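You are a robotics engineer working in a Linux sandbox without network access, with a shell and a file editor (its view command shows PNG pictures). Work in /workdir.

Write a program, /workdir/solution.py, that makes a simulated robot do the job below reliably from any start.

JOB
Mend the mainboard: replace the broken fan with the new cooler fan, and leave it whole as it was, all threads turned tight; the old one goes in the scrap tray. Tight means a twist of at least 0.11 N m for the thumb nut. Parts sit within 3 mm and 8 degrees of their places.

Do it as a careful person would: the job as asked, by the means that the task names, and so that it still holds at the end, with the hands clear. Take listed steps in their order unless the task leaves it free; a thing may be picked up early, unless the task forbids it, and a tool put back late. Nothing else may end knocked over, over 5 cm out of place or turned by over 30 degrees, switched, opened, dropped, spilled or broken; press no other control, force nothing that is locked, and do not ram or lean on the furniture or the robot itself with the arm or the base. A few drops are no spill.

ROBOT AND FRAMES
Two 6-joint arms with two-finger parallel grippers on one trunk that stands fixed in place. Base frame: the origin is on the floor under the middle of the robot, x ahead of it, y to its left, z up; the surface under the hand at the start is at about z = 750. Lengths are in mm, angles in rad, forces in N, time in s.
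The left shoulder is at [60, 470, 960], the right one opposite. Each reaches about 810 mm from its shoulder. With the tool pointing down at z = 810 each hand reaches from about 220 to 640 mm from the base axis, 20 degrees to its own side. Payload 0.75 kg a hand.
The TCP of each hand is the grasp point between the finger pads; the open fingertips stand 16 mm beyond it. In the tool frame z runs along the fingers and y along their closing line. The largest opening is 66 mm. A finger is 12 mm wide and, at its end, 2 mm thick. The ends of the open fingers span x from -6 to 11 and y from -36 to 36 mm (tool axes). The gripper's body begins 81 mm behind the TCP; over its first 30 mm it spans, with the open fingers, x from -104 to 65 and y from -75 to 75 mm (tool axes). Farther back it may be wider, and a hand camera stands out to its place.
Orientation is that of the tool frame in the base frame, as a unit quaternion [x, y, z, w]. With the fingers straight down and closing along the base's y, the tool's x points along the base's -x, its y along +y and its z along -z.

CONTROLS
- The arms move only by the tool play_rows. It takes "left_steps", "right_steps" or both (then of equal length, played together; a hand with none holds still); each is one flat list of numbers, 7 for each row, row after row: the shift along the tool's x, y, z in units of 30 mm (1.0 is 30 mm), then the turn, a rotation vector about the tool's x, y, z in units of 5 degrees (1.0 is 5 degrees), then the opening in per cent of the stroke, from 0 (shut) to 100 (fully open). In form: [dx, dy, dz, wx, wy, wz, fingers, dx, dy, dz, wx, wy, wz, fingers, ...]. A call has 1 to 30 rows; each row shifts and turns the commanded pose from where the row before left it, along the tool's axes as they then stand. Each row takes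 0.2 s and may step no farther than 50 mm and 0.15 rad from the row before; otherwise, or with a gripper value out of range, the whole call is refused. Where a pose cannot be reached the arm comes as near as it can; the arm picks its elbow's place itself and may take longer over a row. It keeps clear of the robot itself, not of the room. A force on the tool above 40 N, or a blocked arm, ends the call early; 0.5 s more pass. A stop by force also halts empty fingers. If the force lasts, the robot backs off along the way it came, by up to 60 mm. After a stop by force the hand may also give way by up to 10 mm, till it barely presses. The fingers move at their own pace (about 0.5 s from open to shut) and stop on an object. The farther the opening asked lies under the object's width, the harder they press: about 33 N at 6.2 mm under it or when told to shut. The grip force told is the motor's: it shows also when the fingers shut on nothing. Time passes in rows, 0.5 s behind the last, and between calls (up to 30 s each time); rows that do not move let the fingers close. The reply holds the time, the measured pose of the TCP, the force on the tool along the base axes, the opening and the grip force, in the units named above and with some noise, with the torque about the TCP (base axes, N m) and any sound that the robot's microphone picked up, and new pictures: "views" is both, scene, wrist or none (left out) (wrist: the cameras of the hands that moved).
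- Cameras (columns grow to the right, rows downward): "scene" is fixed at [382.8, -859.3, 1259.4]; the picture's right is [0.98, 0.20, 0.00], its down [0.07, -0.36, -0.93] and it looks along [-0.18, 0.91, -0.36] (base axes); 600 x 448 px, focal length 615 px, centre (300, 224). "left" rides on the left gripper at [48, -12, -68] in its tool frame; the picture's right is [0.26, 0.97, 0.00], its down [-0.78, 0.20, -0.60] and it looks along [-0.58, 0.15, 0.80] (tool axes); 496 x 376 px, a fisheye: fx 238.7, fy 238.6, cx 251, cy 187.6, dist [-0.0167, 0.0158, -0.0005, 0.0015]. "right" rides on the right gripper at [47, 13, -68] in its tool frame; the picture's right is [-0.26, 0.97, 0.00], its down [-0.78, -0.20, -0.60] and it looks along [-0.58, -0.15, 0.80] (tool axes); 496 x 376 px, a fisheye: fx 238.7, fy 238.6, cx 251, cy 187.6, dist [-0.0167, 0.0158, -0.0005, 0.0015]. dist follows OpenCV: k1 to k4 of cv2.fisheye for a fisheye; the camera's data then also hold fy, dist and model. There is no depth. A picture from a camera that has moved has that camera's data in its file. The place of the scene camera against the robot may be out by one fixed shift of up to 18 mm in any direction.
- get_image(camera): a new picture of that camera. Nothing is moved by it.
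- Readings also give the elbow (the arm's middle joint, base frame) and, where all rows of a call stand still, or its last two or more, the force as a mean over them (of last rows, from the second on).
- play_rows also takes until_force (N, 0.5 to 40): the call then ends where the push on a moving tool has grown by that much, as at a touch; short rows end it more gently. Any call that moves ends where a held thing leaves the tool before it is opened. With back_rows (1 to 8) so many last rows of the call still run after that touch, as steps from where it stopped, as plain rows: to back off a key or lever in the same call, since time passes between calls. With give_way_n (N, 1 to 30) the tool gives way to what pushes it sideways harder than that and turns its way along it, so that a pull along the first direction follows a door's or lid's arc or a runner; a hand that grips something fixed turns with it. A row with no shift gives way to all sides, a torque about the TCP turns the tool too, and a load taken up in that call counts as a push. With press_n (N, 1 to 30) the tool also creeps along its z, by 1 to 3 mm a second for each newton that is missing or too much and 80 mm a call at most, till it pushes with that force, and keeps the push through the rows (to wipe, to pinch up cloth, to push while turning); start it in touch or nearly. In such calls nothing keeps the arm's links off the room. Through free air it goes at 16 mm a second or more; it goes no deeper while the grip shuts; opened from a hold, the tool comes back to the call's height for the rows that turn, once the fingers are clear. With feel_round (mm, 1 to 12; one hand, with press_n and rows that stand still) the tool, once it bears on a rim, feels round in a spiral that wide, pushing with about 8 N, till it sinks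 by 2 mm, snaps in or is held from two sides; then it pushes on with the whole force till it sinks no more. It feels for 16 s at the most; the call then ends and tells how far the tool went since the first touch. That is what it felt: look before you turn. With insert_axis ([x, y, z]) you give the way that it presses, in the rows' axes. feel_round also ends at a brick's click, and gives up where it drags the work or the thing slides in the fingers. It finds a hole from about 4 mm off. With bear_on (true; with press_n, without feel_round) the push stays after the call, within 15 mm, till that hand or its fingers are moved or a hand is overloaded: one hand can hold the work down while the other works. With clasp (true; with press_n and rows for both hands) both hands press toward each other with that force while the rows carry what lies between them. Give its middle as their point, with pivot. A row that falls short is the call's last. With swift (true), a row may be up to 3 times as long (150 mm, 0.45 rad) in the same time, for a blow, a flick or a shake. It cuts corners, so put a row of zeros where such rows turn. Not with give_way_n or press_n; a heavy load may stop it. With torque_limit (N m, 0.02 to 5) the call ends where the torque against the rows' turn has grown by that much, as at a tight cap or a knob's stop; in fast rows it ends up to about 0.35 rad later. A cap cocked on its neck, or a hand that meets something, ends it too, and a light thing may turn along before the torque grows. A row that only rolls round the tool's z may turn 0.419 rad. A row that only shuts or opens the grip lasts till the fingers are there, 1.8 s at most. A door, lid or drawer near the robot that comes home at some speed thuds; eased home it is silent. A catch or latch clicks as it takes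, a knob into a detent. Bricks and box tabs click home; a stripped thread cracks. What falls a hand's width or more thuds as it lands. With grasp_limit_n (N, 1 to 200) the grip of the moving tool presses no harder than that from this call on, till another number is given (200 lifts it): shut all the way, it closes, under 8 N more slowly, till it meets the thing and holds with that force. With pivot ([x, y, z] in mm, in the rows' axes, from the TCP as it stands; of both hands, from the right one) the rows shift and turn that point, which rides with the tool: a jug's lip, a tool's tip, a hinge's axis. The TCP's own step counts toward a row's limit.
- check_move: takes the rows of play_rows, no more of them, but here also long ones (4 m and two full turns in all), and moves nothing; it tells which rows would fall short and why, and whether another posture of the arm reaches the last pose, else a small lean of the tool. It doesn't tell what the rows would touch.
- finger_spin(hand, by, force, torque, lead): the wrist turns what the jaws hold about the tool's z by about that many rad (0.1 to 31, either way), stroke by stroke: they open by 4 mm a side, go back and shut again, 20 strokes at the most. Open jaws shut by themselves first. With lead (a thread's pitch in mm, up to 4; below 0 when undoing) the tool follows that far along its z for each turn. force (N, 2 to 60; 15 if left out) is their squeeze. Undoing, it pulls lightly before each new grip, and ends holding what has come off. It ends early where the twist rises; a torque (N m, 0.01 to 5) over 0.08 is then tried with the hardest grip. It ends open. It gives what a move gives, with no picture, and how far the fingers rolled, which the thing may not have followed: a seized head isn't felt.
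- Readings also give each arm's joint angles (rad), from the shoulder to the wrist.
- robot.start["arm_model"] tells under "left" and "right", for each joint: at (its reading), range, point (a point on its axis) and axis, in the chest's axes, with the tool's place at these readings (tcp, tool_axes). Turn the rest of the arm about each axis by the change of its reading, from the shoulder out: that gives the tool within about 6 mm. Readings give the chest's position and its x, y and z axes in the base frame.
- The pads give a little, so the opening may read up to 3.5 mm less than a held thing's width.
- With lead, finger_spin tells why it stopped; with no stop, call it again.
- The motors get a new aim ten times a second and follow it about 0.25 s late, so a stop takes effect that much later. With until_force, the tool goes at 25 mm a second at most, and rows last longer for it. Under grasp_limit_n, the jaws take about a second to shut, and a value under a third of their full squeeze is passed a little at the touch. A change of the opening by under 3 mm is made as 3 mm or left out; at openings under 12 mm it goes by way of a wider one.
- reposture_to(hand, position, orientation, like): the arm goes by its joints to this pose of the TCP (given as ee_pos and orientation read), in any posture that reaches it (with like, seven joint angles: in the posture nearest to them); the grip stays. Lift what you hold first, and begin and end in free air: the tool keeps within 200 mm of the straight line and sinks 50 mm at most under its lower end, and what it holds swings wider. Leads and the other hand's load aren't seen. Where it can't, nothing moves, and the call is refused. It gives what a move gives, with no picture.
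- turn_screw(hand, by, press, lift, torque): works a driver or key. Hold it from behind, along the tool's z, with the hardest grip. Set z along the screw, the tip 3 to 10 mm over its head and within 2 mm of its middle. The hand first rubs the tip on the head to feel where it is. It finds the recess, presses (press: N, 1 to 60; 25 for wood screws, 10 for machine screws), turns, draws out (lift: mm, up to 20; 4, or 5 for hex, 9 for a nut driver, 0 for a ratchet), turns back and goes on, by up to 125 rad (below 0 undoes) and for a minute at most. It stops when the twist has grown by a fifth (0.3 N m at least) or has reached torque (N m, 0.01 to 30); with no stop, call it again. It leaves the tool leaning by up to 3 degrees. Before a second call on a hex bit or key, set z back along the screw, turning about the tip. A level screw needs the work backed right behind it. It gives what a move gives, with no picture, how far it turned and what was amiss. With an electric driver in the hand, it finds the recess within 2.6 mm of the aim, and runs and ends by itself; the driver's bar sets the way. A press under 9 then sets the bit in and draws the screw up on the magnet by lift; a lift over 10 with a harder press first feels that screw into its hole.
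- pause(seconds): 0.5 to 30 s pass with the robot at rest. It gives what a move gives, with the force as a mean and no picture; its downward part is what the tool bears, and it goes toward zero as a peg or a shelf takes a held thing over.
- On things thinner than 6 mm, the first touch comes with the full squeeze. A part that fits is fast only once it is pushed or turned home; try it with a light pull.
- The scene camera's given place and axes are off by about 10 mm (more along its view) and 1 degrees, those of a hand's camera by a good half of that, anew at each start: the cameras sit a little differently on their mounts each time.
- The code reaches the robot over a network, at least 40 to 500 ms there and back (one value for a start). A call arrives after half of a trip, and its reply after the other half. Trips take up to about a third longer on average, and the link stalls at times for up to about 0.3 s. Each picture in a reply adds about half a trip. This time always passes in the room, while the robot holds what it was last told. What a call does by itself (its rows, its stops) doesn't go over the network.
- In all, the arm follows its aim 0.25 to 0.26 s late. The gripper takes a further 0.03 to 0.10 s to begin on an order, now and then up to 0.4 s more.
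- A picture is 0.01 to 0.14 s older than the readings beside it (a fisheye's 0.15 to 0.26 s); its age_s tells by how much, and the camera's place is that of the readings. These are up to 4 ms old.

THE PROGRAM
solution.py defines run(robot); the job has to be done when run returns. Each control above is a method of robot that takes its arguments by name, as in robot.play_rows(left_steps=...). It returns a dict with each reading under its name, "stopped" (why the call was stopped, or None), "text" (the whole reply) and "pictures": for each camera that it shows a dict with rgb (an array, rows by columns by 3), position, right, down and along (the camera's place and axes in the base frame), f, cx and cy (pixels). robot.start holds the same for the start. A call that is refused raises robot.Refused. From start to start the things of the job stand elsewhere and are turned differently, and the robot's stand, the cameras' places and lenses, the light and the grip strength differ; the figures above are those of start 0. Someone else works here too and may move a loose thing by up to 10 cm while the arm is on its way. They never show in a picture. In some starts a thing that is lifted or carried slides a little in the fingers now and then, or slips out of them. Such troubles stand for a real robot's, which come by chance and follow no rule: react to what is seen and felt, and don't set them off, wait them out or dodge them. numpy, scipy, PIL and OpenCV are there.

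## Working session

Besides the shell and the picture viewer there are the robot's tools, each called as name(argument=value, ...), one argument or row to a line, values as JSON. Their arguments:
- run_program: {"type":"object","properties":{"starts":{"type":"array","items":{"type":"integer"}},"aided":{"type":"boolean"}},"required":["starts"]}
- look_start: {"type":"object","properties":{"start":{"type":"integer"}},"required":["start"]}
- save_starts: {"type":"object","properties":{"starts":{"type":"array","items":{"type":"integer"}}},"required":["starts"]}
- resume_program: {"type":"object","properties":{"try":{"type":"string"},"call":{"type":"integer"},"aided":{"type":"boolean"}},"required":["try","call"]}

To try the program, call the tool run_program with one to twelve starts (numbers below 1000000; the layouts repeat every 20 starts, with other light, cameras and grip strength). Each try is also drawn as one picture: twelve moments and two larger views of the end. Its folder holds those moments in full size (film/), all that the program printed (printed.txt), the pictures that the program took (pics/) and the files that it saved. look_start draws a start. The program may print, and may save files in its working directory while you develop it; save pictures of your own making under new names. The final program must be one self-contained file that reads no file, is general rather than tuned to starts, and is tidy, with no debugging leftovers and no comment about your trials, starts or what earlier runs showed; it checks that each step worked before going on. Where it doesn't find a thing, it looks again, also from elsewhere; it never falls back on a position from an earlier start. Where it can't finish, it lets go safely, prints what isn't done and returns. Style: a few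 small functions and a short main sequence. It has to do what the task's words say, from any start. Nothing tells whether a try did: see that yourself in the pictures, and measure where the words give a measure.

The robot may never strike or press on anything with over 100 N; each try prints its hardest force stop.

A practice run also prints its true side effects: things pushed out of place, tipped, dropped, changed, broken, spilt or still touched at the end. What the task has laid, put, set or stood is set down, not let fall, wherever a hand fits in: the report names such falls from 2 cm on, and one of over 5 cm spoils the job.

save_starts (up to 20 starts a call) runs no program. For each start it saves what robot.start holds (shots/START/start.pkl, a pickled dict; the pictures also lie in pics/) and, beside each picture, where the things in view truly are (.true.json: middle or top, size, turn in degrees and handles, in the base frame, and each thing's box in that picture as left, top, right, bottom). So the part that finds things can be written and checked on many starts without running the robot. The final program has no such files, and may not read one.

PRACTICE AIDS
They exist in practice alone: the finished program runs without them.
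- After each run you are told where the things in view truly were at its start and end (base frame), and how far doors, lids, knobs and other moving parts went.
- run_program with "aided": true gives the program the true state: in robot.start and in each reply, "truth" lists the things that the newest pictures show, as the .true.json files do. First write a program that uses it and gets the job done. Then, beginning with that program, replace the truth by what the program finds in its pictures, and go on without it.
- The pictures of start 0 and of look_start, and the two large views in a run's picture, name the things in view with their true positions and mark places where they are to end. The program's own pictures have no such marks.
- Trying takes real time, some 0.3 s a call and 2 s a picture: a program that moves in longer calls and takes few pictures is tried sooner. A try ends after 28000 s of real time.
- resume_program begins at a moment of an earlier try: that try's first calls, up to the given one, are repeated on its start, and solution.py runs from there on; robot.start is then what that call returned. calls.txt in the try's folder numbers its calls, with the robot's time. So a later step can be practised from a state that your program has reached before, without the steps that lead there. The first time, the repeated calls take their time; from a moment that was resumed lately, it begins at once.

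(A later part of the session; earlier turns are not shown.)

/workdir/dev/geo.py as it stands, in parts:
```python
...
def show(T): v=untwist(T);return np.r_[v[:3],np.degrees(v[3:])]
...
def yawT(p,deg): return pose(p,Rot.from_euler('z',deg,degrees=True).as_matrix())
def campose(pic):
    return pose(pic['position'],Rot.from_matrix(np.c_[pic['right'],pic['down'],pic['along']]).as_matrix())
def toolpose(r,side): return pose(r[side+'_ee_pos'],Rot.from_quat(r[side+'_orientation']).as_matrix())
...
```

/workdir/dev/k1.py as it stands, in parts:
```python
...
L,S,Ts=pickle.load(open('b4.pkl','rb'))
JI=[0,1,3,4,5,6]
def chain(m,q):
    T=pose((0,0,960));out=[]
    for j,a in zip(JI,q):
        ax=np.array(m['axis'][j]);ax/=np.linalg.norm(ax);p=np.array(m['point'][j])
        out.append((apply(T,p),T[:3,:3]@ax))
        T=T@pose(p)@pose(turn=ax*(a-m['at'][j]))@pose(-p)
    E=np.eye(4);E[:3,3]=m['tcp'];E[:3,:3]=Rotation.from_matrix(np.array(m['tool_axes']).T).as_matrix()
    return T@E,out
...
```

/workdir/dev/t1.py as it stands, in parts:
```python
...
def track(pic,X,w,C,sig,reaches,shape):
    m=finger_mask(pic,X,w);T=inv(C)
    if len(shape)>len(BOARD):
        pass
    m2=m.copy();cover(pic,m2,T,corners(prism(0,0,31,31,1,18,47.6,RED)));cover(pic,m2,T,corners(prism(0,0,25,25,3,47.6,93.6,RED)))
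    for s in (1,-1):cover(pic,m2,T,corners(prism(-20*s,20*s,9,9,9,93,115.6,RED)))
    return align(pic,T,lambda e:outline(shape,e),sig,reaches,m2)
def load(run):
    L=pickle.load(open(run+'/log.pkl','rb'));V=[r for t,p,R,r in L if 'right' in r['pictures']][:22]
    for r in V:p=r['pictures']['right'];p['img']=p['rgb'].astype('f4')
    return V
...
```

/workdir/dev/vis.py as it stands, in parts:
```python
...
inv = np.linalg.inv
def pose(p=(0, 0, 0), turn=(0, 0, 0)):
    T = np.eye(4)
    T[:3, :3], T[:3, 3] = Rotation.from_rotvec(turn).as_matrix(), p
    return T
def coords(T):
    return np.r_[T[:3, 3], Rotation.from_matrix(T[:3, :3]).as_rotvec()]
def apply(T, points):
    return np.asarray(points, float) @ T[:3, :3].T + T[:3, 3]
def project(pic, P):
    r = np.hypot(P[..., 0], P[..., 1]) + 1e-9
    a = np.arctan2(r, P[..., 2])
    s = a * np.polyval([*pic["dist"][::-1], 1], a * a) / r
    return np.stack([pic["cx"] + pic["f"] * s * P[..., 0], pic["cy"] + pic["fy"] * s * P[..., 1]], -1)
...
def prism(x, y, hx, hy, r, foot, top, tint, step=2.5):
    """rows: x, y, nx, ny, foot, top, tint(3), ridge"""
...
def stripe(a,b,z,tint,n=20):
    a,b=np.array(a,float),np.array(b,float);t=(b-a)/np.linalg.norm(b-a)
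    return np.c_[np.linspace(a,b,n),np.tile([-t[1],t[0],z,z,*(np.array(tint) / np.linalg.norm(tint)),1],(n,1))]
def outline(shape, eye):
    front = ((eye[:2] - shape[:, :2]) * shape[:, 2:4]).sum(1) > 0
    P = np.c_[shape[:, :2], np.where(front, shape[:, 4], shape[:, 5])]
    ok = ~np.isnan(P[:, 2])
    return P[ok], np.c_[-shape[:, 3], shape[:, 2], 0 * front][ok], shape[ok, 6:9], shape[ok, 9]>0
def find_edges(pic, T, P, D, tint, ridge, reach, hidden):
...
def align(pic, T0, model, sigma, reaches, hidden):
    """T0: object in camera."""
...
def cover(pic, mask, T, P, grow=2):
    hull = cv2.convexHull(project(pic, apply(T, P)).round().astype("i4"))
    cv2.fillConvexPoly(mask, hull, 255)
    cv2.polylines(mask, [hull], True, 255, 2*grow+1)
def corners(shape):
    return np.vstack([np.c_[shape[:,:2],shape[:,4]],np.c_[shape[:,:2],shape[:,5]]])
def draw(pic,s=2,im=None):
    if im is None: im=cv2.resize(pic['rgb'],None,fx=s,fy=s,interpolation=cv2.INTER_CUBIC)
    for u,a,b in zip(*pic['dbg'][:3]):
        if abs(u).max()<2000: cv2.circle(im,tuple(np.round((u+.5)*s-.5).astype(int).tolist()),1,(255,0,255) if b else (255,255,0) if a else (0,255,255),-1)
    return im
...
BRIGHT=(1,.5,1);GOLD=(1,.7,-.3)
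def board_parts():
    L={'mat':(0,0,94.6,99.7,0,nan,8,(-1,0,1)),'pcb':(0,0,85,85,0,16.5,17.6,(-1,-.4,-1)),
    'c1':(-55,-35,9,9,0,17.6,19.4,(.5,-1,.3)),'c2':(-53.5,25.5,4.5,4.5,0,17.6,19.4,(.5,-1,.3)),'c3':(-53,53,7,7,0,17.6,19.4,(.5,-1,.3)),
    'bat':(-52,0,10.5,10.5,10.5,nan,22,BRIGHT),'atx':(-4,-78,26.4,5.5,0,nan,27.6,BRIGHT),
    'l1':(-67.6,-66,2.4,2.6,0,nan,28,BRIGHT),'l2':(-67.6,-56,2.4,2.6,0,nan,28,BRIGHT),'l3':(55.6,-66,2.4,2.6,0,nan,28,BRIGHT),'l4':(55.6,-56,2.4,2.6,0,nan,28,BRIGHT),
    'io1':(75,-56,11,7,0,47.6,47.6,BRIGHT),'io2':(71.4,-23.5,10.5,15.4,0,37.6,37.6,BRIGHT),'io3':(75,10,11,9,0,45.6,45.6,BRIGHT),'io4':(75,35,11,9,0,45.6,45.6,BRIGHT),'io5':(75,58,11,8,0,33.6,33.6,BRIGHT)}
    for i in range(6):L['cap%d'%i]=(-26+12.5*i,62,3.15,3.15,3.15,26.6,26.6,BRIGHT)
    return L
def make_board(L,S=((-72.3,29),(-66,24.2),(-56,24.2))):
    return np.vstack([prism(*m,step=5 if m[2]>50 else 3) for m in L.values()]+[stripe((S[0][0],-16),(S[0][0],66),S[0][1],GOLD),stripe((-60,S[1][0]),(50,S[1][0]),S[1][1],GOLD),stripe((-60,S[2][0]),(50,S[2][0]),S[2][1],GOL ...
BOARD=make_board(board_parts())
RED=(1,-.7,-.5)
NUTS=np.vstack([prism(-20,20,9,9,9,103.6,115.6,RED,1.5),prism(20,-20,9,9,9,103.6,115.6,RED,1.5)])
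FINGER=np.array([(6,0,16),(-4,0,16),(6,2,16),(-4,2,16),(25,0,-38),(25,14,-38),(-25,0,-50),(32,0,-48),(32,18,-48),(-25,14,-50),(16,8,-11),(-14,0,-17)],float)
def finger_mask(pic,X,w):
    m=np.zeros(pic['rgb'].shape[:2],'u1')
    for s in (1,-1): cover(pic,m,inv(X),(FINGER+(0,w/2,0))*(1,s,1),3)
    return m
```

```bash
cd /workdir/dev; cat > j1.py <<'EOF'
from k1 import *
def ik(m,T,q):
    q=np.array(q,float)
    for _ in range(5):
        F,ax=chain(m,q);J=np.array([np.r_[np.cross(d,F[:3,3]-p),d] for p,d in ax]).T
        q+=np.linalg.solve(J,np.r_[T[:3,3]-F[:3,3],coords(T@inv(F))[3:]])
    return q,J
cols=[]
for s in (0,21,34):
    L=pickle.load(open(f'../runs/004_start{s}/log.pkl','rb'));m=pickle.load(open(f'../shots/{s%20}/start.pkl','rb'))['arm_model']['right']
    R=[l for l in L if l[0][:1]==('q',)];rows=[];tau=[]
    for t,p,Q,r in R:
        q=np.array(r['right_joint angles'])[JI];qc,J=ik(m,geo.pose(p,Q),q);qr=ik(m,toolpose(r,'right'),q)[0]
        rows.append(np.r_[t[1],(qc-qr)*1000*[1,-1,1,1,-1,1]]);tau.append(J.T@np.r_[np.array(r['right_contact_force'])/1000,r['right_ft_torque']]*[1,-1,1,1,-1,1])
    rows=np.array(rows);tau=np.array(tau);cols.append(rows if not cols else rows[:,1:])
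    print([np.polyfit(rows[:,1+j]/1000,tau[:,j],1).round(2) for j in range(6)])
np.set_printoptions(precision=1);print(np.hstack(cols))
EOF
python3 j1.py
```

```text
[array([-40.96,  -0.02]), array([23.63, -0.61]), array([-255.34,   -1.05]), array([-17.33,   0.21]), array([184.13,   0.21]), array([-7.09, -0.06])]
[array([-39.68,  -0.04]), array([22.55, -0.56]), array([-294.58,   -0.33]), array([-23.44,   0.24]), array([220.04,  -0.13]), array([-7.64, -0.02])]
[array([-29.54,   0.  ]), array([ 2.11, -0.31]), array([-231.  ,    0.06]), array([-21.82,   0.07]), array([167.88,  -0.42]), array([-2.18, -0.01])]
[[  0.    2.6  19.7   4.8  12.2   1.8  -0.5   2.1  20.    6.2   9.3   2.2  -2.2   4.2  19.    8.2   3.2   8.7   3.5]
 [  0.    2.7  19.3   4.7  12.2   1.9  -0.3   2.1  20.    6.2   9.3   2.2  -2.2   4.9  19.6   9.9   1.4  10.9   4.8]
 [  0.    2.5  19.1   4.4  12.2   1.9  -0.6   2.   19.4   5.7   9.3   2.3  -0.2   4.8  19.1   9.5   1.4  10.9   4.8]
 [  0.    2.5  19.    4.6  12.2   2.2  -0.5   1.8  19.1   5.6   9.3   2.4  -0.4   4.8  18.9   9.6   1.4  11.2   4.8]
 [ 10.    0.5  23.8   9.5  18.7  12.   -9.1   2.8  22.3   9.2  12.3   7.5   1.1   6.   19.1  11.    5.8  11.2   0. ]
 [ 20.    3.   21.1   5.2  17.6   5.5  -1.9   1.3  22.7   9.9  14.8   8.    0.6   4.5  16.7   7.9   9.4   7.7   1.1]
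 [ 30.    1.   21.6   5.5  18.4   6.3  -3.9   2.   18.7   5.5  14.5   6.9  -4.7   3.2  20.1   8.5   6.8   7.6  -3.1]
 [ 32.    2.2  22.5   5.5  19.2   5.7  -4.2   2.7  20.4   6.9  16.5   8.7  -3.9   2.   20.5   9.3   8.8   9.8  -6.5]
 [ 34.    0.4  21.1   6.4  20.    8.2  -5.5   2.   17.3   4.4  11.9   5.6  -4.    3.3  22.1  11.   10.8  11.9  -5.2]
 [ 36.    2.1  17.6   4.5  16.6   7.8  -3.5   3.9  18.6   4.9  12.7   5.2  -1.7   3.5  20.2   8.2  10.5   9.6  -4. ]
 [ 38.    3.3  20.2   6.9  15.5   8.9  -3.    2.1  20.4   8.4  14.7   8.8  -1.4   2.7  21.3  11.5  12.5  13.6  -4.8]
 [ 40.    1.2  21.2   6.3  17.5   9.4  -1.    3.1  22.2  10.1  16.7  10.7  -0.5   3.1  22.2  11.5   5.5  12.6  -4.8]
 [ 40.    1.3  20.9   6.   17.5   9.3  -0.9   3.   21.8   9.4  16.7  10.5  -0.5   3.1  21.5  11.2   5.5  13.   -4.8]
 [ 40.    1.1  20.8   5.8  17.5   9.2  -1.1   1.6  21.1   8.8  16.7  10.5  -2.    3.4  20.3   9.4   4.4  10.7  -2. ]
 [ 30.   -3.1   9.2  -5.6  10.8   0.  -10.7  -6.9  10.8  -1.5   6.9   0.4 -10.6  -3.6   9.2  -2.3   1.3  -1.1  -3.6]
 [ 25.   -0.4   4.9  -9.9   8.8  -4.3  -7.4  -3.1   5.1  -7.4   7.2  -0.8 -10.9  -0.4   6.2  -2.7  -1.    4.5  -1.7]
 [ 20.    0.    0.7 -14.   10.   -8.  -11.6  -2.6  -0.6 -11.9   5.2  -4.   -1.6  -3.4  -0.3  -5.1   1.9   4.   -5.9]
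 [ 18.   -3.   -1.6 -14.9  14.2  -7.3  -9.3  -1.5  -1.1 -12.1   3.2  -5.6  -0.5  -2.3  -2.8  -5.6  -1.2   2.3  -4.4]
 [ 16.   -1.4  -0.1 -12.2  10.8  -2.7  -9.1  -3.8  -3.5  -9.2  13.9  -2.9  -3.7  -3.2  -4.6  -7.4  -1.3  -0.7  -8. ]
 [ 14.   -0.8  -1.5 -12.7  13.8  -4.2  -8.6  -5.3  -5.1 -10.3  11.9  -4.3  -5.2  -1.7  -4.4  -2.9  -0.9   5.1  -7.6]
 [ 12.   -1.2   0.9  -8.7  12.3  -0.2  -9.3  -6.1  -6.3 -10.3   9.9  -5.2  -6.   -1.   -1.7  -0.7  -5.5   6.4  -6. ]
 [ 10.    0.8  -1.2  -9.1  10.4  -0.5  -7.3  -4.2  -4.7  -9.3   9.8  -1.8  -6.9  -3.6  -4.6  -3.6   2.9   0.8  -6.5]
 [  0.   -2.5  -2.1 -14.3  11.6  -7.2 -11.3  -1.8  -2.8  -4.3   4.9   5.1  -6.4   1.2  -7.8  -7.4  -2.5   4.3  -5.5]
 [-10.   -0.6  -4.1 -14.4  11.1  -6.7  -5.3  -4.6  -9.8 -13.4   5.4  -4.   -7.1  -1.4 -11.9 -14.6  -2.   -5.5  -1.9]
 [-10.    0.2  -1.6 -12.8  11.7  -3.1  -4.7  -2.8  -4.3  -6.1   4.3   3.3  -4.8  -1.6  -9.6 -10.7  -0.9  -2.3  -2.6]
 [-10.    0.1  -1.1 -11.6  11.7  -2.5  -4.8  -2.6  -3.8  -5.    4.3   3.9  -4.6  -1.7  -9.   -9.6  -0.9  -1.6  -2.7]
 [-10.    0.2  -0.8 -10.9  11.7  -2.1  -4.7  -2.6  -3.5  -4.2   4.3   4.4  -4.5  -2.1  -8.   -7.7  -0.9  -0.8  -3.1]
 [  0.   -1.8   9.2  -0.2  20.7   4.5  -4.3   1.9   5.3   3.3  12.7   4.4   2.5   1.4   1.3  -1.3   5.3   1.4   1.9]
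 [  5.    3.3  12.9   0.2  16.4  -2.6  -5.4   0.9  10.6   6.3  13.3   5.   -4.9   3.9   6.7   4.2  10.8   3.8  -8. ]
 [ 10.    1.7  18.1   2.   22.5   0.9  -9.5   1.7  15.8   6.9  16.4   6.7  -3.4   4.7  12.7   9.2   7.2  10.4  -3.8]
 [ 12.    3.8  14.7  -4.4  18.4  -1.4  -4.9   1.9  18.    6.6  11.2   3.5  -2.5   3.5  12.3   7.6   8.    9.5  -4.5]
 [ 14.    3.4  16.   -3.4  20.3   0.4  -3.2   1.7  20.    7.9  11.4   5.9   2.    4.8  14.4   9.7   9.9  11.5  -3.2]
 [ 16.    0.9  17.   -0.6  18.    1.9  -5.8   1.2  21.    8.8  13.3   7.8   1.5   3.9  15.6   6.2  10.3   2.6  -3.4]
 [ 18.    1.5  18.9   1.5  19.9   4.2  -3.3   0.4  22.1   8.7  15.3   8.6   0.7   0.   17.3   7.4  12.3   4.1  -7.3]
 [ 20.    1.8  20.2   2.1  18.8   4.9  -7.6   2.4  20.9   6.4  10.6   4.1  -0.7   2.2  19.8  10.    1.5   6.3  -0.2]
 [ 20.    1.6  19.9   2.   18.8   5.1  -7.8   2.4  20.3   5.9  10.6   4.1  -0.7   2.2  18.7   7.2   1.5   4.7  -0.1]
 [ 20.    1.7  19.5   1.8  18.8   5.3  -7.7   2.3  19.9   5.3  10.6   3.9  -0.8   2.2  18.2   6.6   1.5   4.5  -0.1]]
```

```bash
cd /workdir/dev; python3 - <<'EOF'
s=open('vis.py').read()
a=s.index('def board_parts');b=s.index('BOARD=make_board')
s=s[:a]+'''def board_parts():
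    L={'mat':(.1,0,94.8,99.75,0,nan,8.1,(-1,0,1)),'pcb':(.2,0,84.8,84.8,0,16.7,17.4,(-1,-.4,-1)),
    'c1':(-54.75,-34.95,8.9,8.9,0,17.6,19.1,(.5,-1,.3)),'c2':(-53.25,25.4,4.4,4.4,0,17.6,19.1,(.5,-1,.3)),'c3':(-52.8,52.9,6.95,6.95,0,17.6,19.1,(.5,-1,.3)),
    'bat':(-51.8,0,10.6,10.6,10.6,nan,21.7,BRIGHT),'atx':(-3.95,-77.9,26.1,5.05,0,nan,30.8,BRIGHT),
    'io1':(74.9,-56,11.1,7,0,47.6,47.6,BRIGHT),'io2':(74.9,-24,11.1,16,0,30.6,30.6,BRIGHT),'io3':(74.9,9.9,11.1,9,0,45.6,45.6,BRIGHT),'io4':(74.9,34.9,11.1,9,0,45.6,45.6,BRIGHT),'io5':(74.9,57.9,11.1,8,0,33.6,33.6,BRIGHT)}
    for x in (-67.2,55.6):
        for y in (-65.9,-55.9):L['l%d%d'%(x,y)]=(x,y,2.75,2.8,0,nan,27.7,BRIGHT)
    for i in range(6):L['cap%d'%i]=(-26+12.48*i,61.9,3.35,3.35,3.35,26.5,26.5,BRIGHT)
    return L
def make_board(L,S=((-72,28.6),(-65.9,23.75),(-55.9,23.75))):
    return np.vstack([prism(*m,step=5 if m[2]>50 else 3) for m in L.values()]+[stripe((S[0][0],-16),(S[0][0],66),S[0][1],GOLD),stripe((-60,S[1][0]),(50,S[1][0]),S[1][1],GOLD),stripe((-60,S[2][0]),(50,S[2][0]),S[2][1],GOLD)])
'''+s[b:]
s=s.replace('prism(-20,20,9,9,9,103.6,115.6,RED,1.5),prism(20,-20,9,9,9,103.6,115.6,RED,1.5)','prism(-20,20,9.1,9.1,9.1,nan,115.6,RED,1.5),prism(20,-20,9.1,9.1,9.1,nan,115.6,RED,1.5),prism(-20,20,2.05,2.05,2.05,115.6,115.6,(-1,0,0),1),prism(20,-20,2.05,2.05,2.05,115.6,115.6,(-1,0,0),1)')
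open('vis.py','w').write(s)
EOF
cat > k2.py <<'EOF'
from k1 import *
runs={'003_start8':(8,322,-256,-17),'003_start11':(11,328,-119,9),'004_start0':(0,288,-144,0),'004_start21':(1,326,-135,-5),'004_start25':(5,396,-343,-6),'004_start34':(14,331,-149,-13)}
def lens(p,xi):
    q=dict(p);q['f']=p['f']+xi[0];q['fy']=p['fy']+xi[0];q['cx']=p['cx']+xi[1];q['cy']=p['cy']+xi[2];q['dist']=p['dist']+[xi[3]*.01,0,0,0];return q
if __name__=='__main__':
  OUT={}
  for run,(s,bx,by,ba) in runs.items():
    B=yawT([bx,by,750],ba);Lg=pickle.load(open(f'../runs/{run}/log.pkl','rb'));V=[r for t,p,R,r in Lg if 'right' in r['pictures'] and t!='g']
    rs=np.random.default_rng(0);E=None;data=[]
    for r in V:
        pic=r['pictures']['right'];pic['img']=pic['rgb'].astype('f4');T=inv(B)@toolpose(r,'right');C0=inv(B)@campose(pic);X=inv(T)@C0;best=(0,0)
        for k in range(100):
            e=rs.normal(size=6)*[6,6,6,.08,.08,.05] if E is None else E+(k>0)*rs.normal(size=6)*[3,3,3,.02,.02,.01]
            a=track(pic,X,66,pose(T[:3,3]+e[:3],e[3:])@pose(-T[:3,3])@C0,[15,15,15,.1,.1,.1],(14,10,7,5,3,2),BOARD)
            if a[1]>best[1]:best=a
            if best[1]>.7:break
        Tb=best[0];Tt=inv(Tb)@inv(X);E=np.r_[Tt[:3,3]-T[:3,3],coords(Tt@inv(T))[3:]]
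        m=finger_mask(pic,X,66);m2=m.copy();cover(pic,m2,Tb,corners(prism(0,0,31,31,1,18,47.6,RED)));cover(pic,m2,Tb,corners(prism(0,0,25,25,3,47.6,115,RED)))
        d=[]
        for sh,mm in ((BOARD,m2),(NUTS,m)):
            P,D,tint,ridge=outline(sh,inv(Tb)[:3,3]);uv,n,_,ok=find_edges(pic,Tb,P,D,tint,ridge,2,mm);d.append((P[ok],uv[ok],n[ok]))
        data.append((pic,Tb,*[np.vstack(a) for a in zip(*d)],best[1]))
    from scipy.sparse import lil_matrix
    def f(x):return np.hstack([((project(lens(p,x[:4]),apply(T@pose(x[4+6*i:][:3],x[7+6*i:][:3]*.01),P))-uv)*n).sum(1) for i,(p,T,P,uv,n,_) in enumerate(data)])
    sp=lil_matrix((sum(len(d[2]) for d in data),4+6*len(data)));k=0
    for i,d in enumerate(data):sp[k:k+len(d[2]),:4]=1;sp[k:k+len(d[2]),4+6*i:10+6*i]=1;k+=len(d[2])
    x=np.zeros(sp.shape[1])
    for it in range(8):
        r=f(x);J=np.stack([(f(x+1e-3*e)-r)/1e-3 for e in np.eye(len(x))],1) if it<1 else J;w=1/(1+(r/.4)**2)**2;x-=np.linalg.solve(J.T@(w[:,None]*J),J.T@(w*r))
    Ts=[d[1]@pose(x[4+6*i:][:3],x[7+6*i:][:3]*.01) for i,d in enumerate(data)];xi=x[:4]
    print(run,'lens',xi,'scores',np.array([d[5] for d in data[:8]]),'med',np.median(abs(f(x))).round(3))
    m=pickle.load(open(f'../shots/{s}/start.pkl','rb'))['arm_model']['right']
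    q=np.array([r['right_joint angles'] for r in V])[:,JI];Tr=[toolpose(r,'right') for r in V]
    X0=pose((47.3,12.6,-67.8),np.radians([-25.64,-33.31,100.82]))
    def res(x):
        r=[]
        for a,t,Tb in zip(q,Tr,Ts):
            P=chain(m,a+x[:6])[0]@inv(chain(m,a)[0])@t
            Q=B@pose((*x[12:14],x[15]),(0,0,x[14]))@inv(Tb)@inv(pose(x[6:9],x[9:12])@X0)
            r.append(np.r_[Q[:3,3]-P[:3,3],coords(Q@inv(P))[3:]*100])
        return np.array(r)
    x=least_squares(lambda x:np.r_[res(x).ravel(),x[12:14]/3*.3,x[15]/3*.3,x[14]/.005*.3,x[9:12]/.01*.3],np.zeros(16),loss='soft_l1',f_scale=.5).x
    print('   offs',np.degrees(x[:6]),'X',x[6:9],np.degrees(x[9:12]),'B',x[[12,13,15]],np.degrees(x[14]).round(2),' rms',(res(x)*[1,1,1,.57,.57,.57]).std(0))
    OUT[run]=(xi,pose(x[6:9],x[9:12])@X0)
  pickle.dump(OUT,open('k2.pkl','wb'))
EOF
time python3 k2.py
```

```text
003_start8 lens [ 0.79  0.56  1.27 -0.06] scores [0.91 0.89 0.92 0.89 0.89 0.91 0.87 0.92] med 0.1
   offs [ 2.64  0.16  0.2  -8.16 -0.24  2.04] X [ 2.07  1.74 -2.91] [ 0.15 -0.83 -0.01] B [ 1.66 -5.1   1.01] 0.19  rms [0.29 0.39 0.47 0.17 0.12 0.06]
003_start11 lens [ 0.7   0.72  0.78 -0.11] scores [0.93 0.89 0.88 0.86 0.91 0.92 0.9  0.92] med 0.093
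   offs [-0.01 -0.28  0.48 -1.59  1.31 -2.13] X [ 7.28  3.84 -7.27] [-0.57 -0.35 -0.01] B [-4.55 -3.21  0.24] -0.03  rms [0.13 0.11 0.2  0.06 0.05 0.06]
004_start0 lens [ 0.29  0.89  1.32 -0.  ] scores [0.89 0.9  0.85 0.81 0.83 0.89 0.84 0.88] med 0.155
   offs [ 0.6  -0.18  0.41 -2.21 -1.35 -3.06] X [-3.93  1.41 -1.86] [-0.05 -0.22 -0.02] B [ 3.76 -3.27  1.43] 0.3  rms [0.19 0.09 0.18 0.07 0.08 0.05]
004_start21 lens [ 0.74  0.58  1.26 -0.1 ] scores [0.89 0.95 0.9  0.83 0.83 0.95 0.88 0.91] med 0.138
   offs [-0.08 -0.18  0.28 -0.1   0.05  0.07] X [-0.19 -2.24  6.97] [ 0.36 -0.26 -0.  ] B [-0.83 -0.52  0.85] -0.03  rms [0.14 0.15 0.18 0.07 0.07 0.05]
004_start25 lens [ 0.03  0.34  0.79 -0.11] scores [0.88 0.93 0.88 0.86 0.87 0.93 0.87 0.9 ] med 0.136
   offs [ 0.96  0.15 -0.27 -2.36  0.27 -2.6 ] X [ 4.11  1.89 -6.41] [-0.25 -0.77  0.01] B [-0.52  0.09  0.6 ] -0.02  rms [0.16 0.17 0.14 0.05 0.07 0.03]
004_start34 lens [ 0.7   0.29  1.54 -0.09] scores [0.89 0.93 0.85 0.82 0.82 0.9  0.81 0.86] med 0.106
   offs [ 1.41  0.18  0.1  -5.19  0.58  4.02] X [10.1   2.66 -9.69] [-0.01 -0.39 -0.01] B [ 0.16 -6.25  1.98] 0.13  rms [0.14 0.15 0.26 0.07 0.09 0.05]
real	0m24.342s
user	0m24.947s
sys	0m0.283s
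```

```bash
cd /workdir/dev; cat > f1.py <<'EOF'
from k2 import *
O=pickle.load(open('k2.pkl','rb'));XI=np.array([.55,.55,1.15,-.08])
def finger(v,w):
    xa,xc,xd,ta,xe,te,yi=v
    P=[];D=[]
    for s in (1,-1):
        for a,b,n in (((xe,te,-30),(xa,ta,16),24),((xa,yi,16),(xc,yi,16),8),((xc,yi,16),(xd,yi,-30),24)):
            a=(np.array(a)+(0,w/2,0))*(1,s,1);b=(np.array(b)+(0,w/2,0))*(1,s,1)
            P.append(np.linspace(a,b,n+4)[2:-2]);D.append(np.tile(-s*(b-a)/np.linalg.norm(b-a),(n,1)))
    P=np.vstack(P);return P,np.vstack(D),np.tile([-.58,-.58,-.58],(len(P),1)),np.zeros(len(P),bool)
if __name__=='__main__':
  views=[];Xs=[]
  for g,run in enumerate(runs):
    Lg=pickle.load(open(f'../runs/{run}/log.pkl','rb'));Xs.append(O[run][1])
    G=[r for t,p,R,r in Lg if t=='g'];V=[r for t,p,R,r in Lg if 'right' in r['pictures'] and r['right_gripper_width']>65]
    for r in G:
        if r['right_gripper_width']<30:continue
        p=lens(r['pictures']['right'],O[run][0]);p['img']=p['rgb'].astype('f4')
        if r['right_gripper_width']>65:p['img']=np.mean([v['pictures']['right']['rgb'] for v in V],0).astype('f4');p['rgb']=p['img'].astype('u1')
        views.append((p,g,r['right_gripper_width']))
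  v=np.array([6,-4,-19,1,25,10,0.]);x=np.zeros(6*len(Xs));Z=np.zeros((376,496),'u1')
  XX=lambda x,g:pose(x[6*g:][:3],x[6*g+3:][:3]*.01)@Xs[g]
  for rng in (14,10,6,4,2,2):
    ms=[find_edges(p,inv(XX(x,g)),*finger(v,w),rng,Z) for p,g,w in views]
    def f(y):return np.hstack([((project(p,apply(inv(XX(y[7:],g)),finger(y[:7],w)[0]))-m[0])*m[1]).sum(1)[m[3]]/3 for (p,g,w),m in zip(views,ms)]+[y[7:]*np.tile([1,1,.3,2,2,2],len(Xs))*.3])
    s=least_squares(f,np.r_[v,x],loss='soft_l1',f_scale=rng/15);v=s.x[:7];x=s.x[7:];print(v,np.median(abs(s.fun))*3)
  print(x.reshape(-1,6))
  ims=[]
  for p,g,w in views:
    T,sc=align(p,inv(XX(x,g)),lambda e:finger(v,w),[10,10,10,.01,.01,.01],(2,2),Z);print(g,w,'%.2f'%sc,geo.show(inv(T)@inv(Xs[g])),np.sqrt(np.diag(inv(p['dbg'][3])))[:3]*.3);ims.append(draw(p)[160:560,200:900])
  cv2.imwrite('../v/z.png',np.vstack([np.hstack([ims[i] for i in r]) for r in ((0,1),(6,7))])[...,::-1])
EOF
python3 f1.py
```

```text
[ 11.41  -5.42 -14.51 -18.28  20.96  15.6   -0.6 ] 3.390124351315526
[ 12.57  -9.51 -15.04 -27.21  18.07  21.57   0.16] 2.960330014598221
[ 12.16 -11.41 -15.68 -32.02  16.16  24.47   0.78] 1.9712938446741046
[ 12.63 -12.77 -16.14 -37.02  15.35  24.62   1.21] 1.4323488517324794
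[ 12.92 -13.21 -16.6  -39.66  15.25  25.44   1.35] 0.8075983758038661
[ 13.54 -13.15 -16.8  -42.62  15.38  26.02   1.39] 0.7682971050157508
[[ -1.01   0.8  -10.93  -3.8   -0.07  -0.61]
 [ -0.57   0.4  -15.52   1.16  -0.13   0.67]
 [  0.64   0.7  -14.98  -0.06  -0.09   0.63]
 [ -2.16  -0.13 -12.07   0.92   0.02   2.46]
 [  1.21   1.11 -23.37   0.85   0.61  -0.91]
 [  1.06   0.92 -20.33  -4.49   0.04   0.2 ]]
0 66.1 0.15 [ -0.84   1.07 -12.04  -2.25  -0.34  -0.41] [0.08 0.07 0.19]
0 49.9 0.14 [ -0.87   0.54 -11.26  -2.1   -0.11  -0.33] [0.09 0.06 0.18]
0 33.1 0.13 [-2.    0.83 -8.68 -2.15  0.02 -0.41] [0.12 0.06 0.26]
1 66.0 0.25 [ -0.06   0.36 -16.38   0.5   -0.25   0.62] [0.07 0.05 0.13]
1 50.0 0.11 [  0.11   0.64 -17.37   0.58  -0.07   0.39] [0.12 0.07 0.35]
1 33.0 0.12 [ -1.11   0.54 -14.54   0.85  -0.03   0.35] [0.15 0.07 0.32]
2 65.9 0.19 [  0.6    0.64 -14.72  -0.16  -0.03   0.37] [0.06 0.05 0.13]
2 50.0 0.14 [  0.92   0.76 -15.37   0.04   0.06   0.3 ] [0.09 0.06 0.25]
3 66.1 0.22 [ -2.    -0.31 -11.85   0.36   0.04   1.43] [0.05 0.06 0.13]
3 50.1 0.17 [ -2.6    0.08 -11.68   0.41  -0.16   1.58] [0.09 0.05 0.25]
4 66.0 0.22 [  1.52   1.08 -24.25   0.37   0.5   -0.32] [0.08 0.06 0.19]
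4 50.0 0.11 [  0.76   1.16 -21.71   0.47   0.35  -0.55] [0.12 0.07 0.31]
5 66.0 0.18 [  0.99   0.84 -20.24  -2.65   0.01   0.1 ] [0.08 0.06 0.16]
5 50.0 0.14 [  0.83   0.81 -19.56  -2.41  -0.01   0.1 ] [0.13 0.09 0.38]
```

View /workdir/v/z.png

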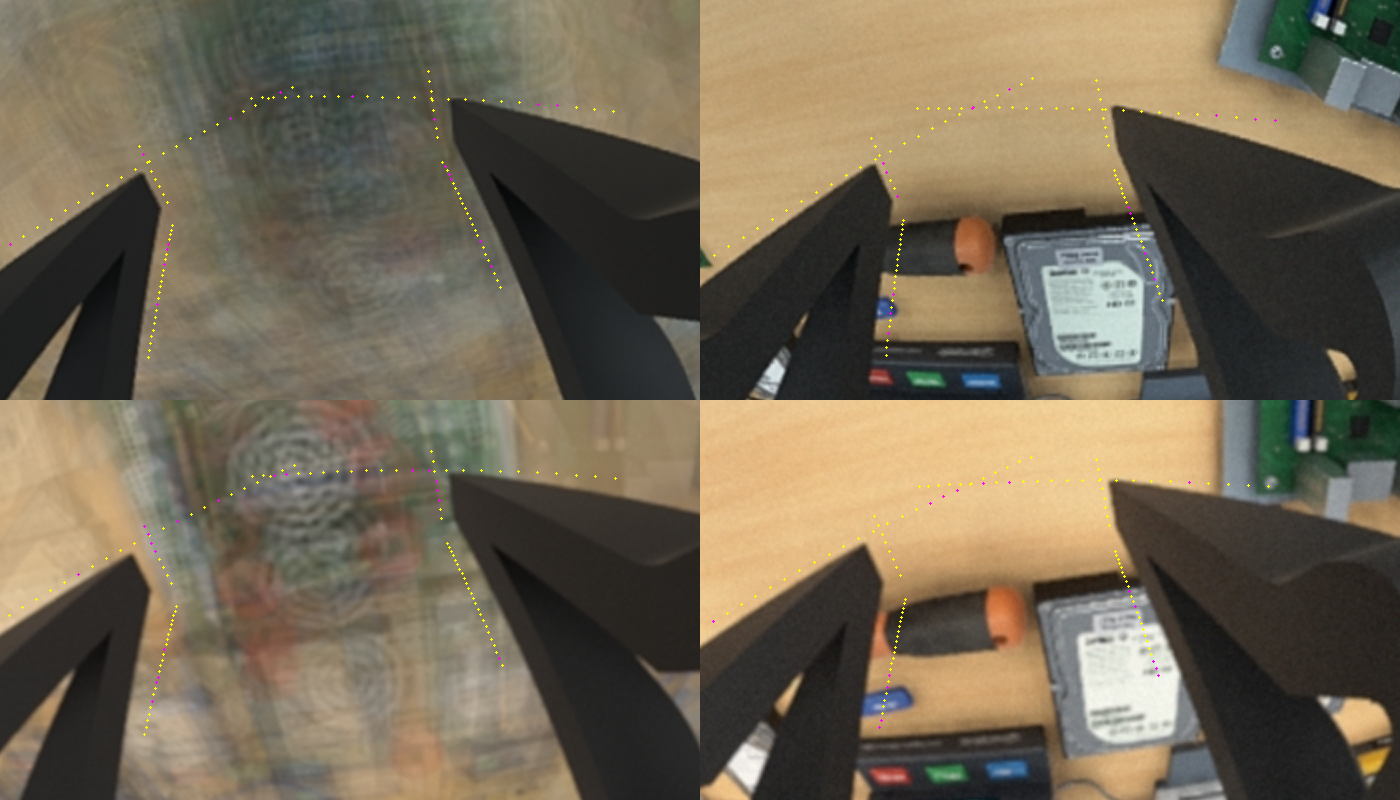

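```bash
cd /workdir/dev; sed -i 's/np.tile(-s\*(b-a)/np.tile(s*(b-a)/; s/\[1,1,.3,2,2,2\],len(Xs))\*.3\])/[1,1,.3,2,2,2],len(Xs))*.3,[(y[3]-1)*.1]])/' f1.py; python3 f1.py
```

```text
[ 6.89 -3.24 -9.1   0.58 18.93 14.68  1.46] 0.3645425963333436
[  6.82  -4.39 -10.63   0.84  18.56  14.67   1.52] 0.23239089099014323
[  6.71  -4.47 -10.7    1.06  18.56  14.64   1.55] 0.21924596314702682
[  6.66  -4.48 -10.68   1.19  18.54  14.72   1.54] 0.21986051468931858
[  6.66  -4.45 -10.68   1.28  18.46  15.04   1.54] 0.20299923306516074
[  6.61  -4.55 -10.82   1.28  18.35  15.16   1.6 ] 0.19518290951126877
[[ 0.04 -0.45 -4.51 -3.25  0.14 -1.14]
 [ 0.08 -0.4  -5.03 -3.33  0.48 -1.25]
 [-0.03 -0.45 -4.27 -3.29 -1.58 -0.66]
 [-0.15 -0.39 -4.37 -2.56 -0.26 -1.53]
 [ 0.   -0.46 -4.74 -3.02 -0.18 -2.34]
 [ 0.04 -0.46 -4.23 -3.34  0.49 -0.51]]
0 66.1 0.92 [-0.01 -0.46 -4.28 -1.77 -0.26 -0.62] [0.03 0.03 0.07]
0 49.9 0.87 [ 0.21 -0.23 -5.06 -1.89  0.05 -0.54] [0.03 0.03 0.06]
0 33.1 0.65 [ 0.37 -0.54 -5.28 -1.72  0.44 -0.86] [0.08 0.04 0.19]
1 66.0 1.00 [ 0.1  -0.54 -5.   -2.07 -0.15 -0.87] [0.03 0.02 0.06]
1 50.0 0.82 [ 0.42 -0.02 -5.99 -1.83  0.28 -0.46] [0.03 0.03 0.08]
1 33.0 0.66 [-0.22 -0.78 -4.26 -1.58  0.65 -1.12] [0.09 0.04 0.2 ]
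2 65.9 0.96 [-0.11 -0.48 -4.02 -1.82 -1.1  -0.39] [0.02 0.02 0.06]
2 50.0 0.92 [ 0.18 -0.27 -4.95 -1.96 -0.81 -0.38] [0.03 0.03 0.07]
3 66.1 0.88 [-0.43 -0.12 -3.63 -0.84 -0.26 -0.46] [0.02 0.03 0.06]
3 50.1 0.95 [-0.03 -0.37 -4.7  -1.68  0.06 -1.03] [0.02 0.02 0.05]
4 66.0 1.00 [ 0.01 -0.57 -4.73 -1.9  -0.42 -1.48] [0.02 0.02 0.05]
4 50.0 0.84 [ 0.36 -0.01 -5.81 -1.45  0.07 -0.97] [0.03 0.03 0.07]
5 66.0 1.00 [ 0.08 -0.59 -4.24 -2.15  0.07 -0.49] [0.03 0.02 0.06]
5 50.0 0.81 [ 0.19 -0.23 -4.68 -1.66  0.51 -0.05] [0.04 0.04 0.11]
```

View /workdir/v/z.png

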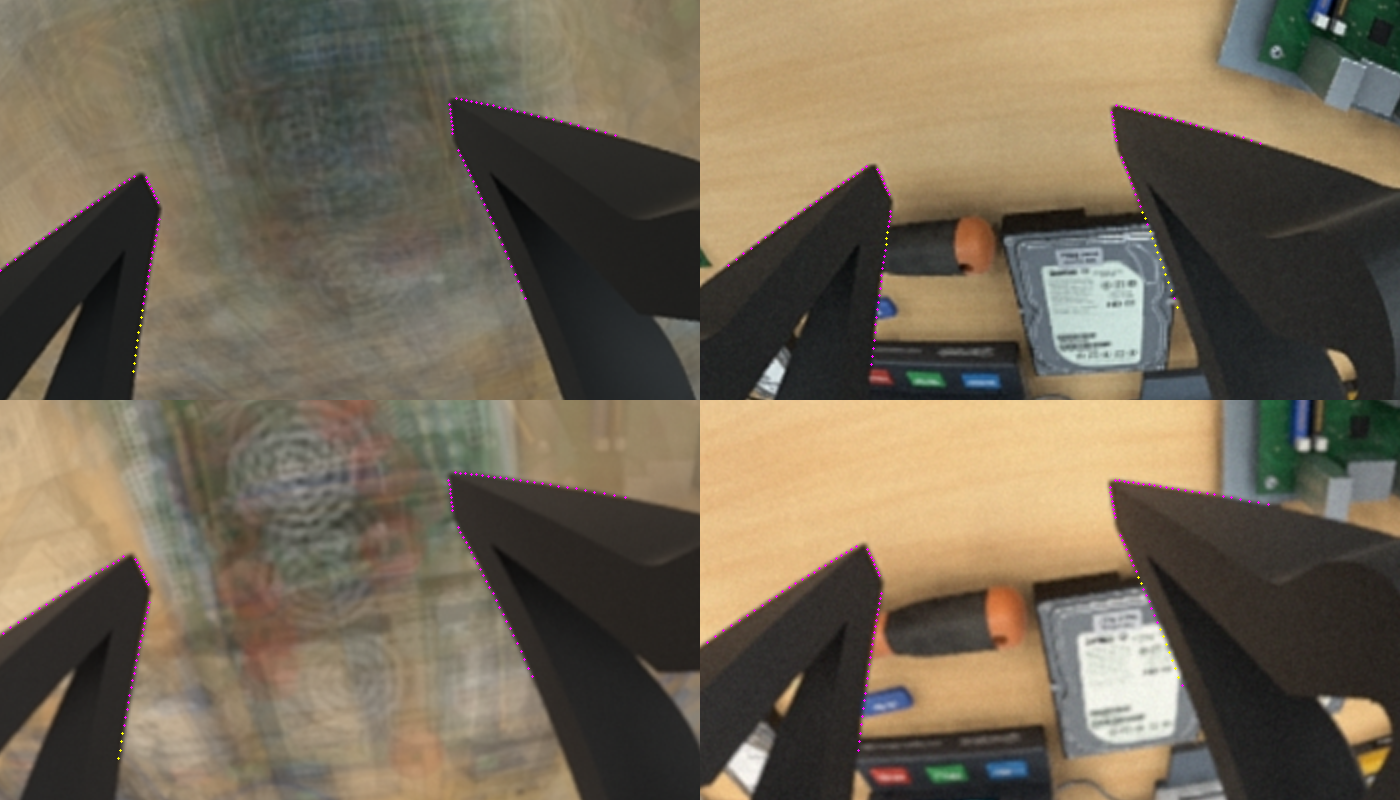

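```bash
cd /workdir; ls; ls dev runs; wc -l dev/*.py solution.py
```

```text
dev
mont.py
pics
runs
shots
solution.py
start0
v
dev:
X11.pkl
X8.pkl
b1.pkl
b1.py
b2.pkl
b2.py
b3.pkl
b3.py
b4.pkl
b4.py
base0.py
f1.py
geo.py
j1.py
k1.py
k2.pkl
k2.py
t1.pkl
t1.py
vis.py
zoom.py

runs:
002_start0
003_start11
003_start8
004_start0
004_start21
004_start25
004_start34
   26 dev/b1.py
   98 dev/b2.py
   52 dev/b3.py
   58 dev/b4.py
   25 dev/base0.py
   31 dev/f1.py
   30 dev/geo.py
   17 dev/j1.py
   35 dev/k1.py
   45 dev/k2.py
   40 dev/t1.py
  112 dev/vis.py
   15 dev/zoom.py
   56 solution.py
  640 total
```

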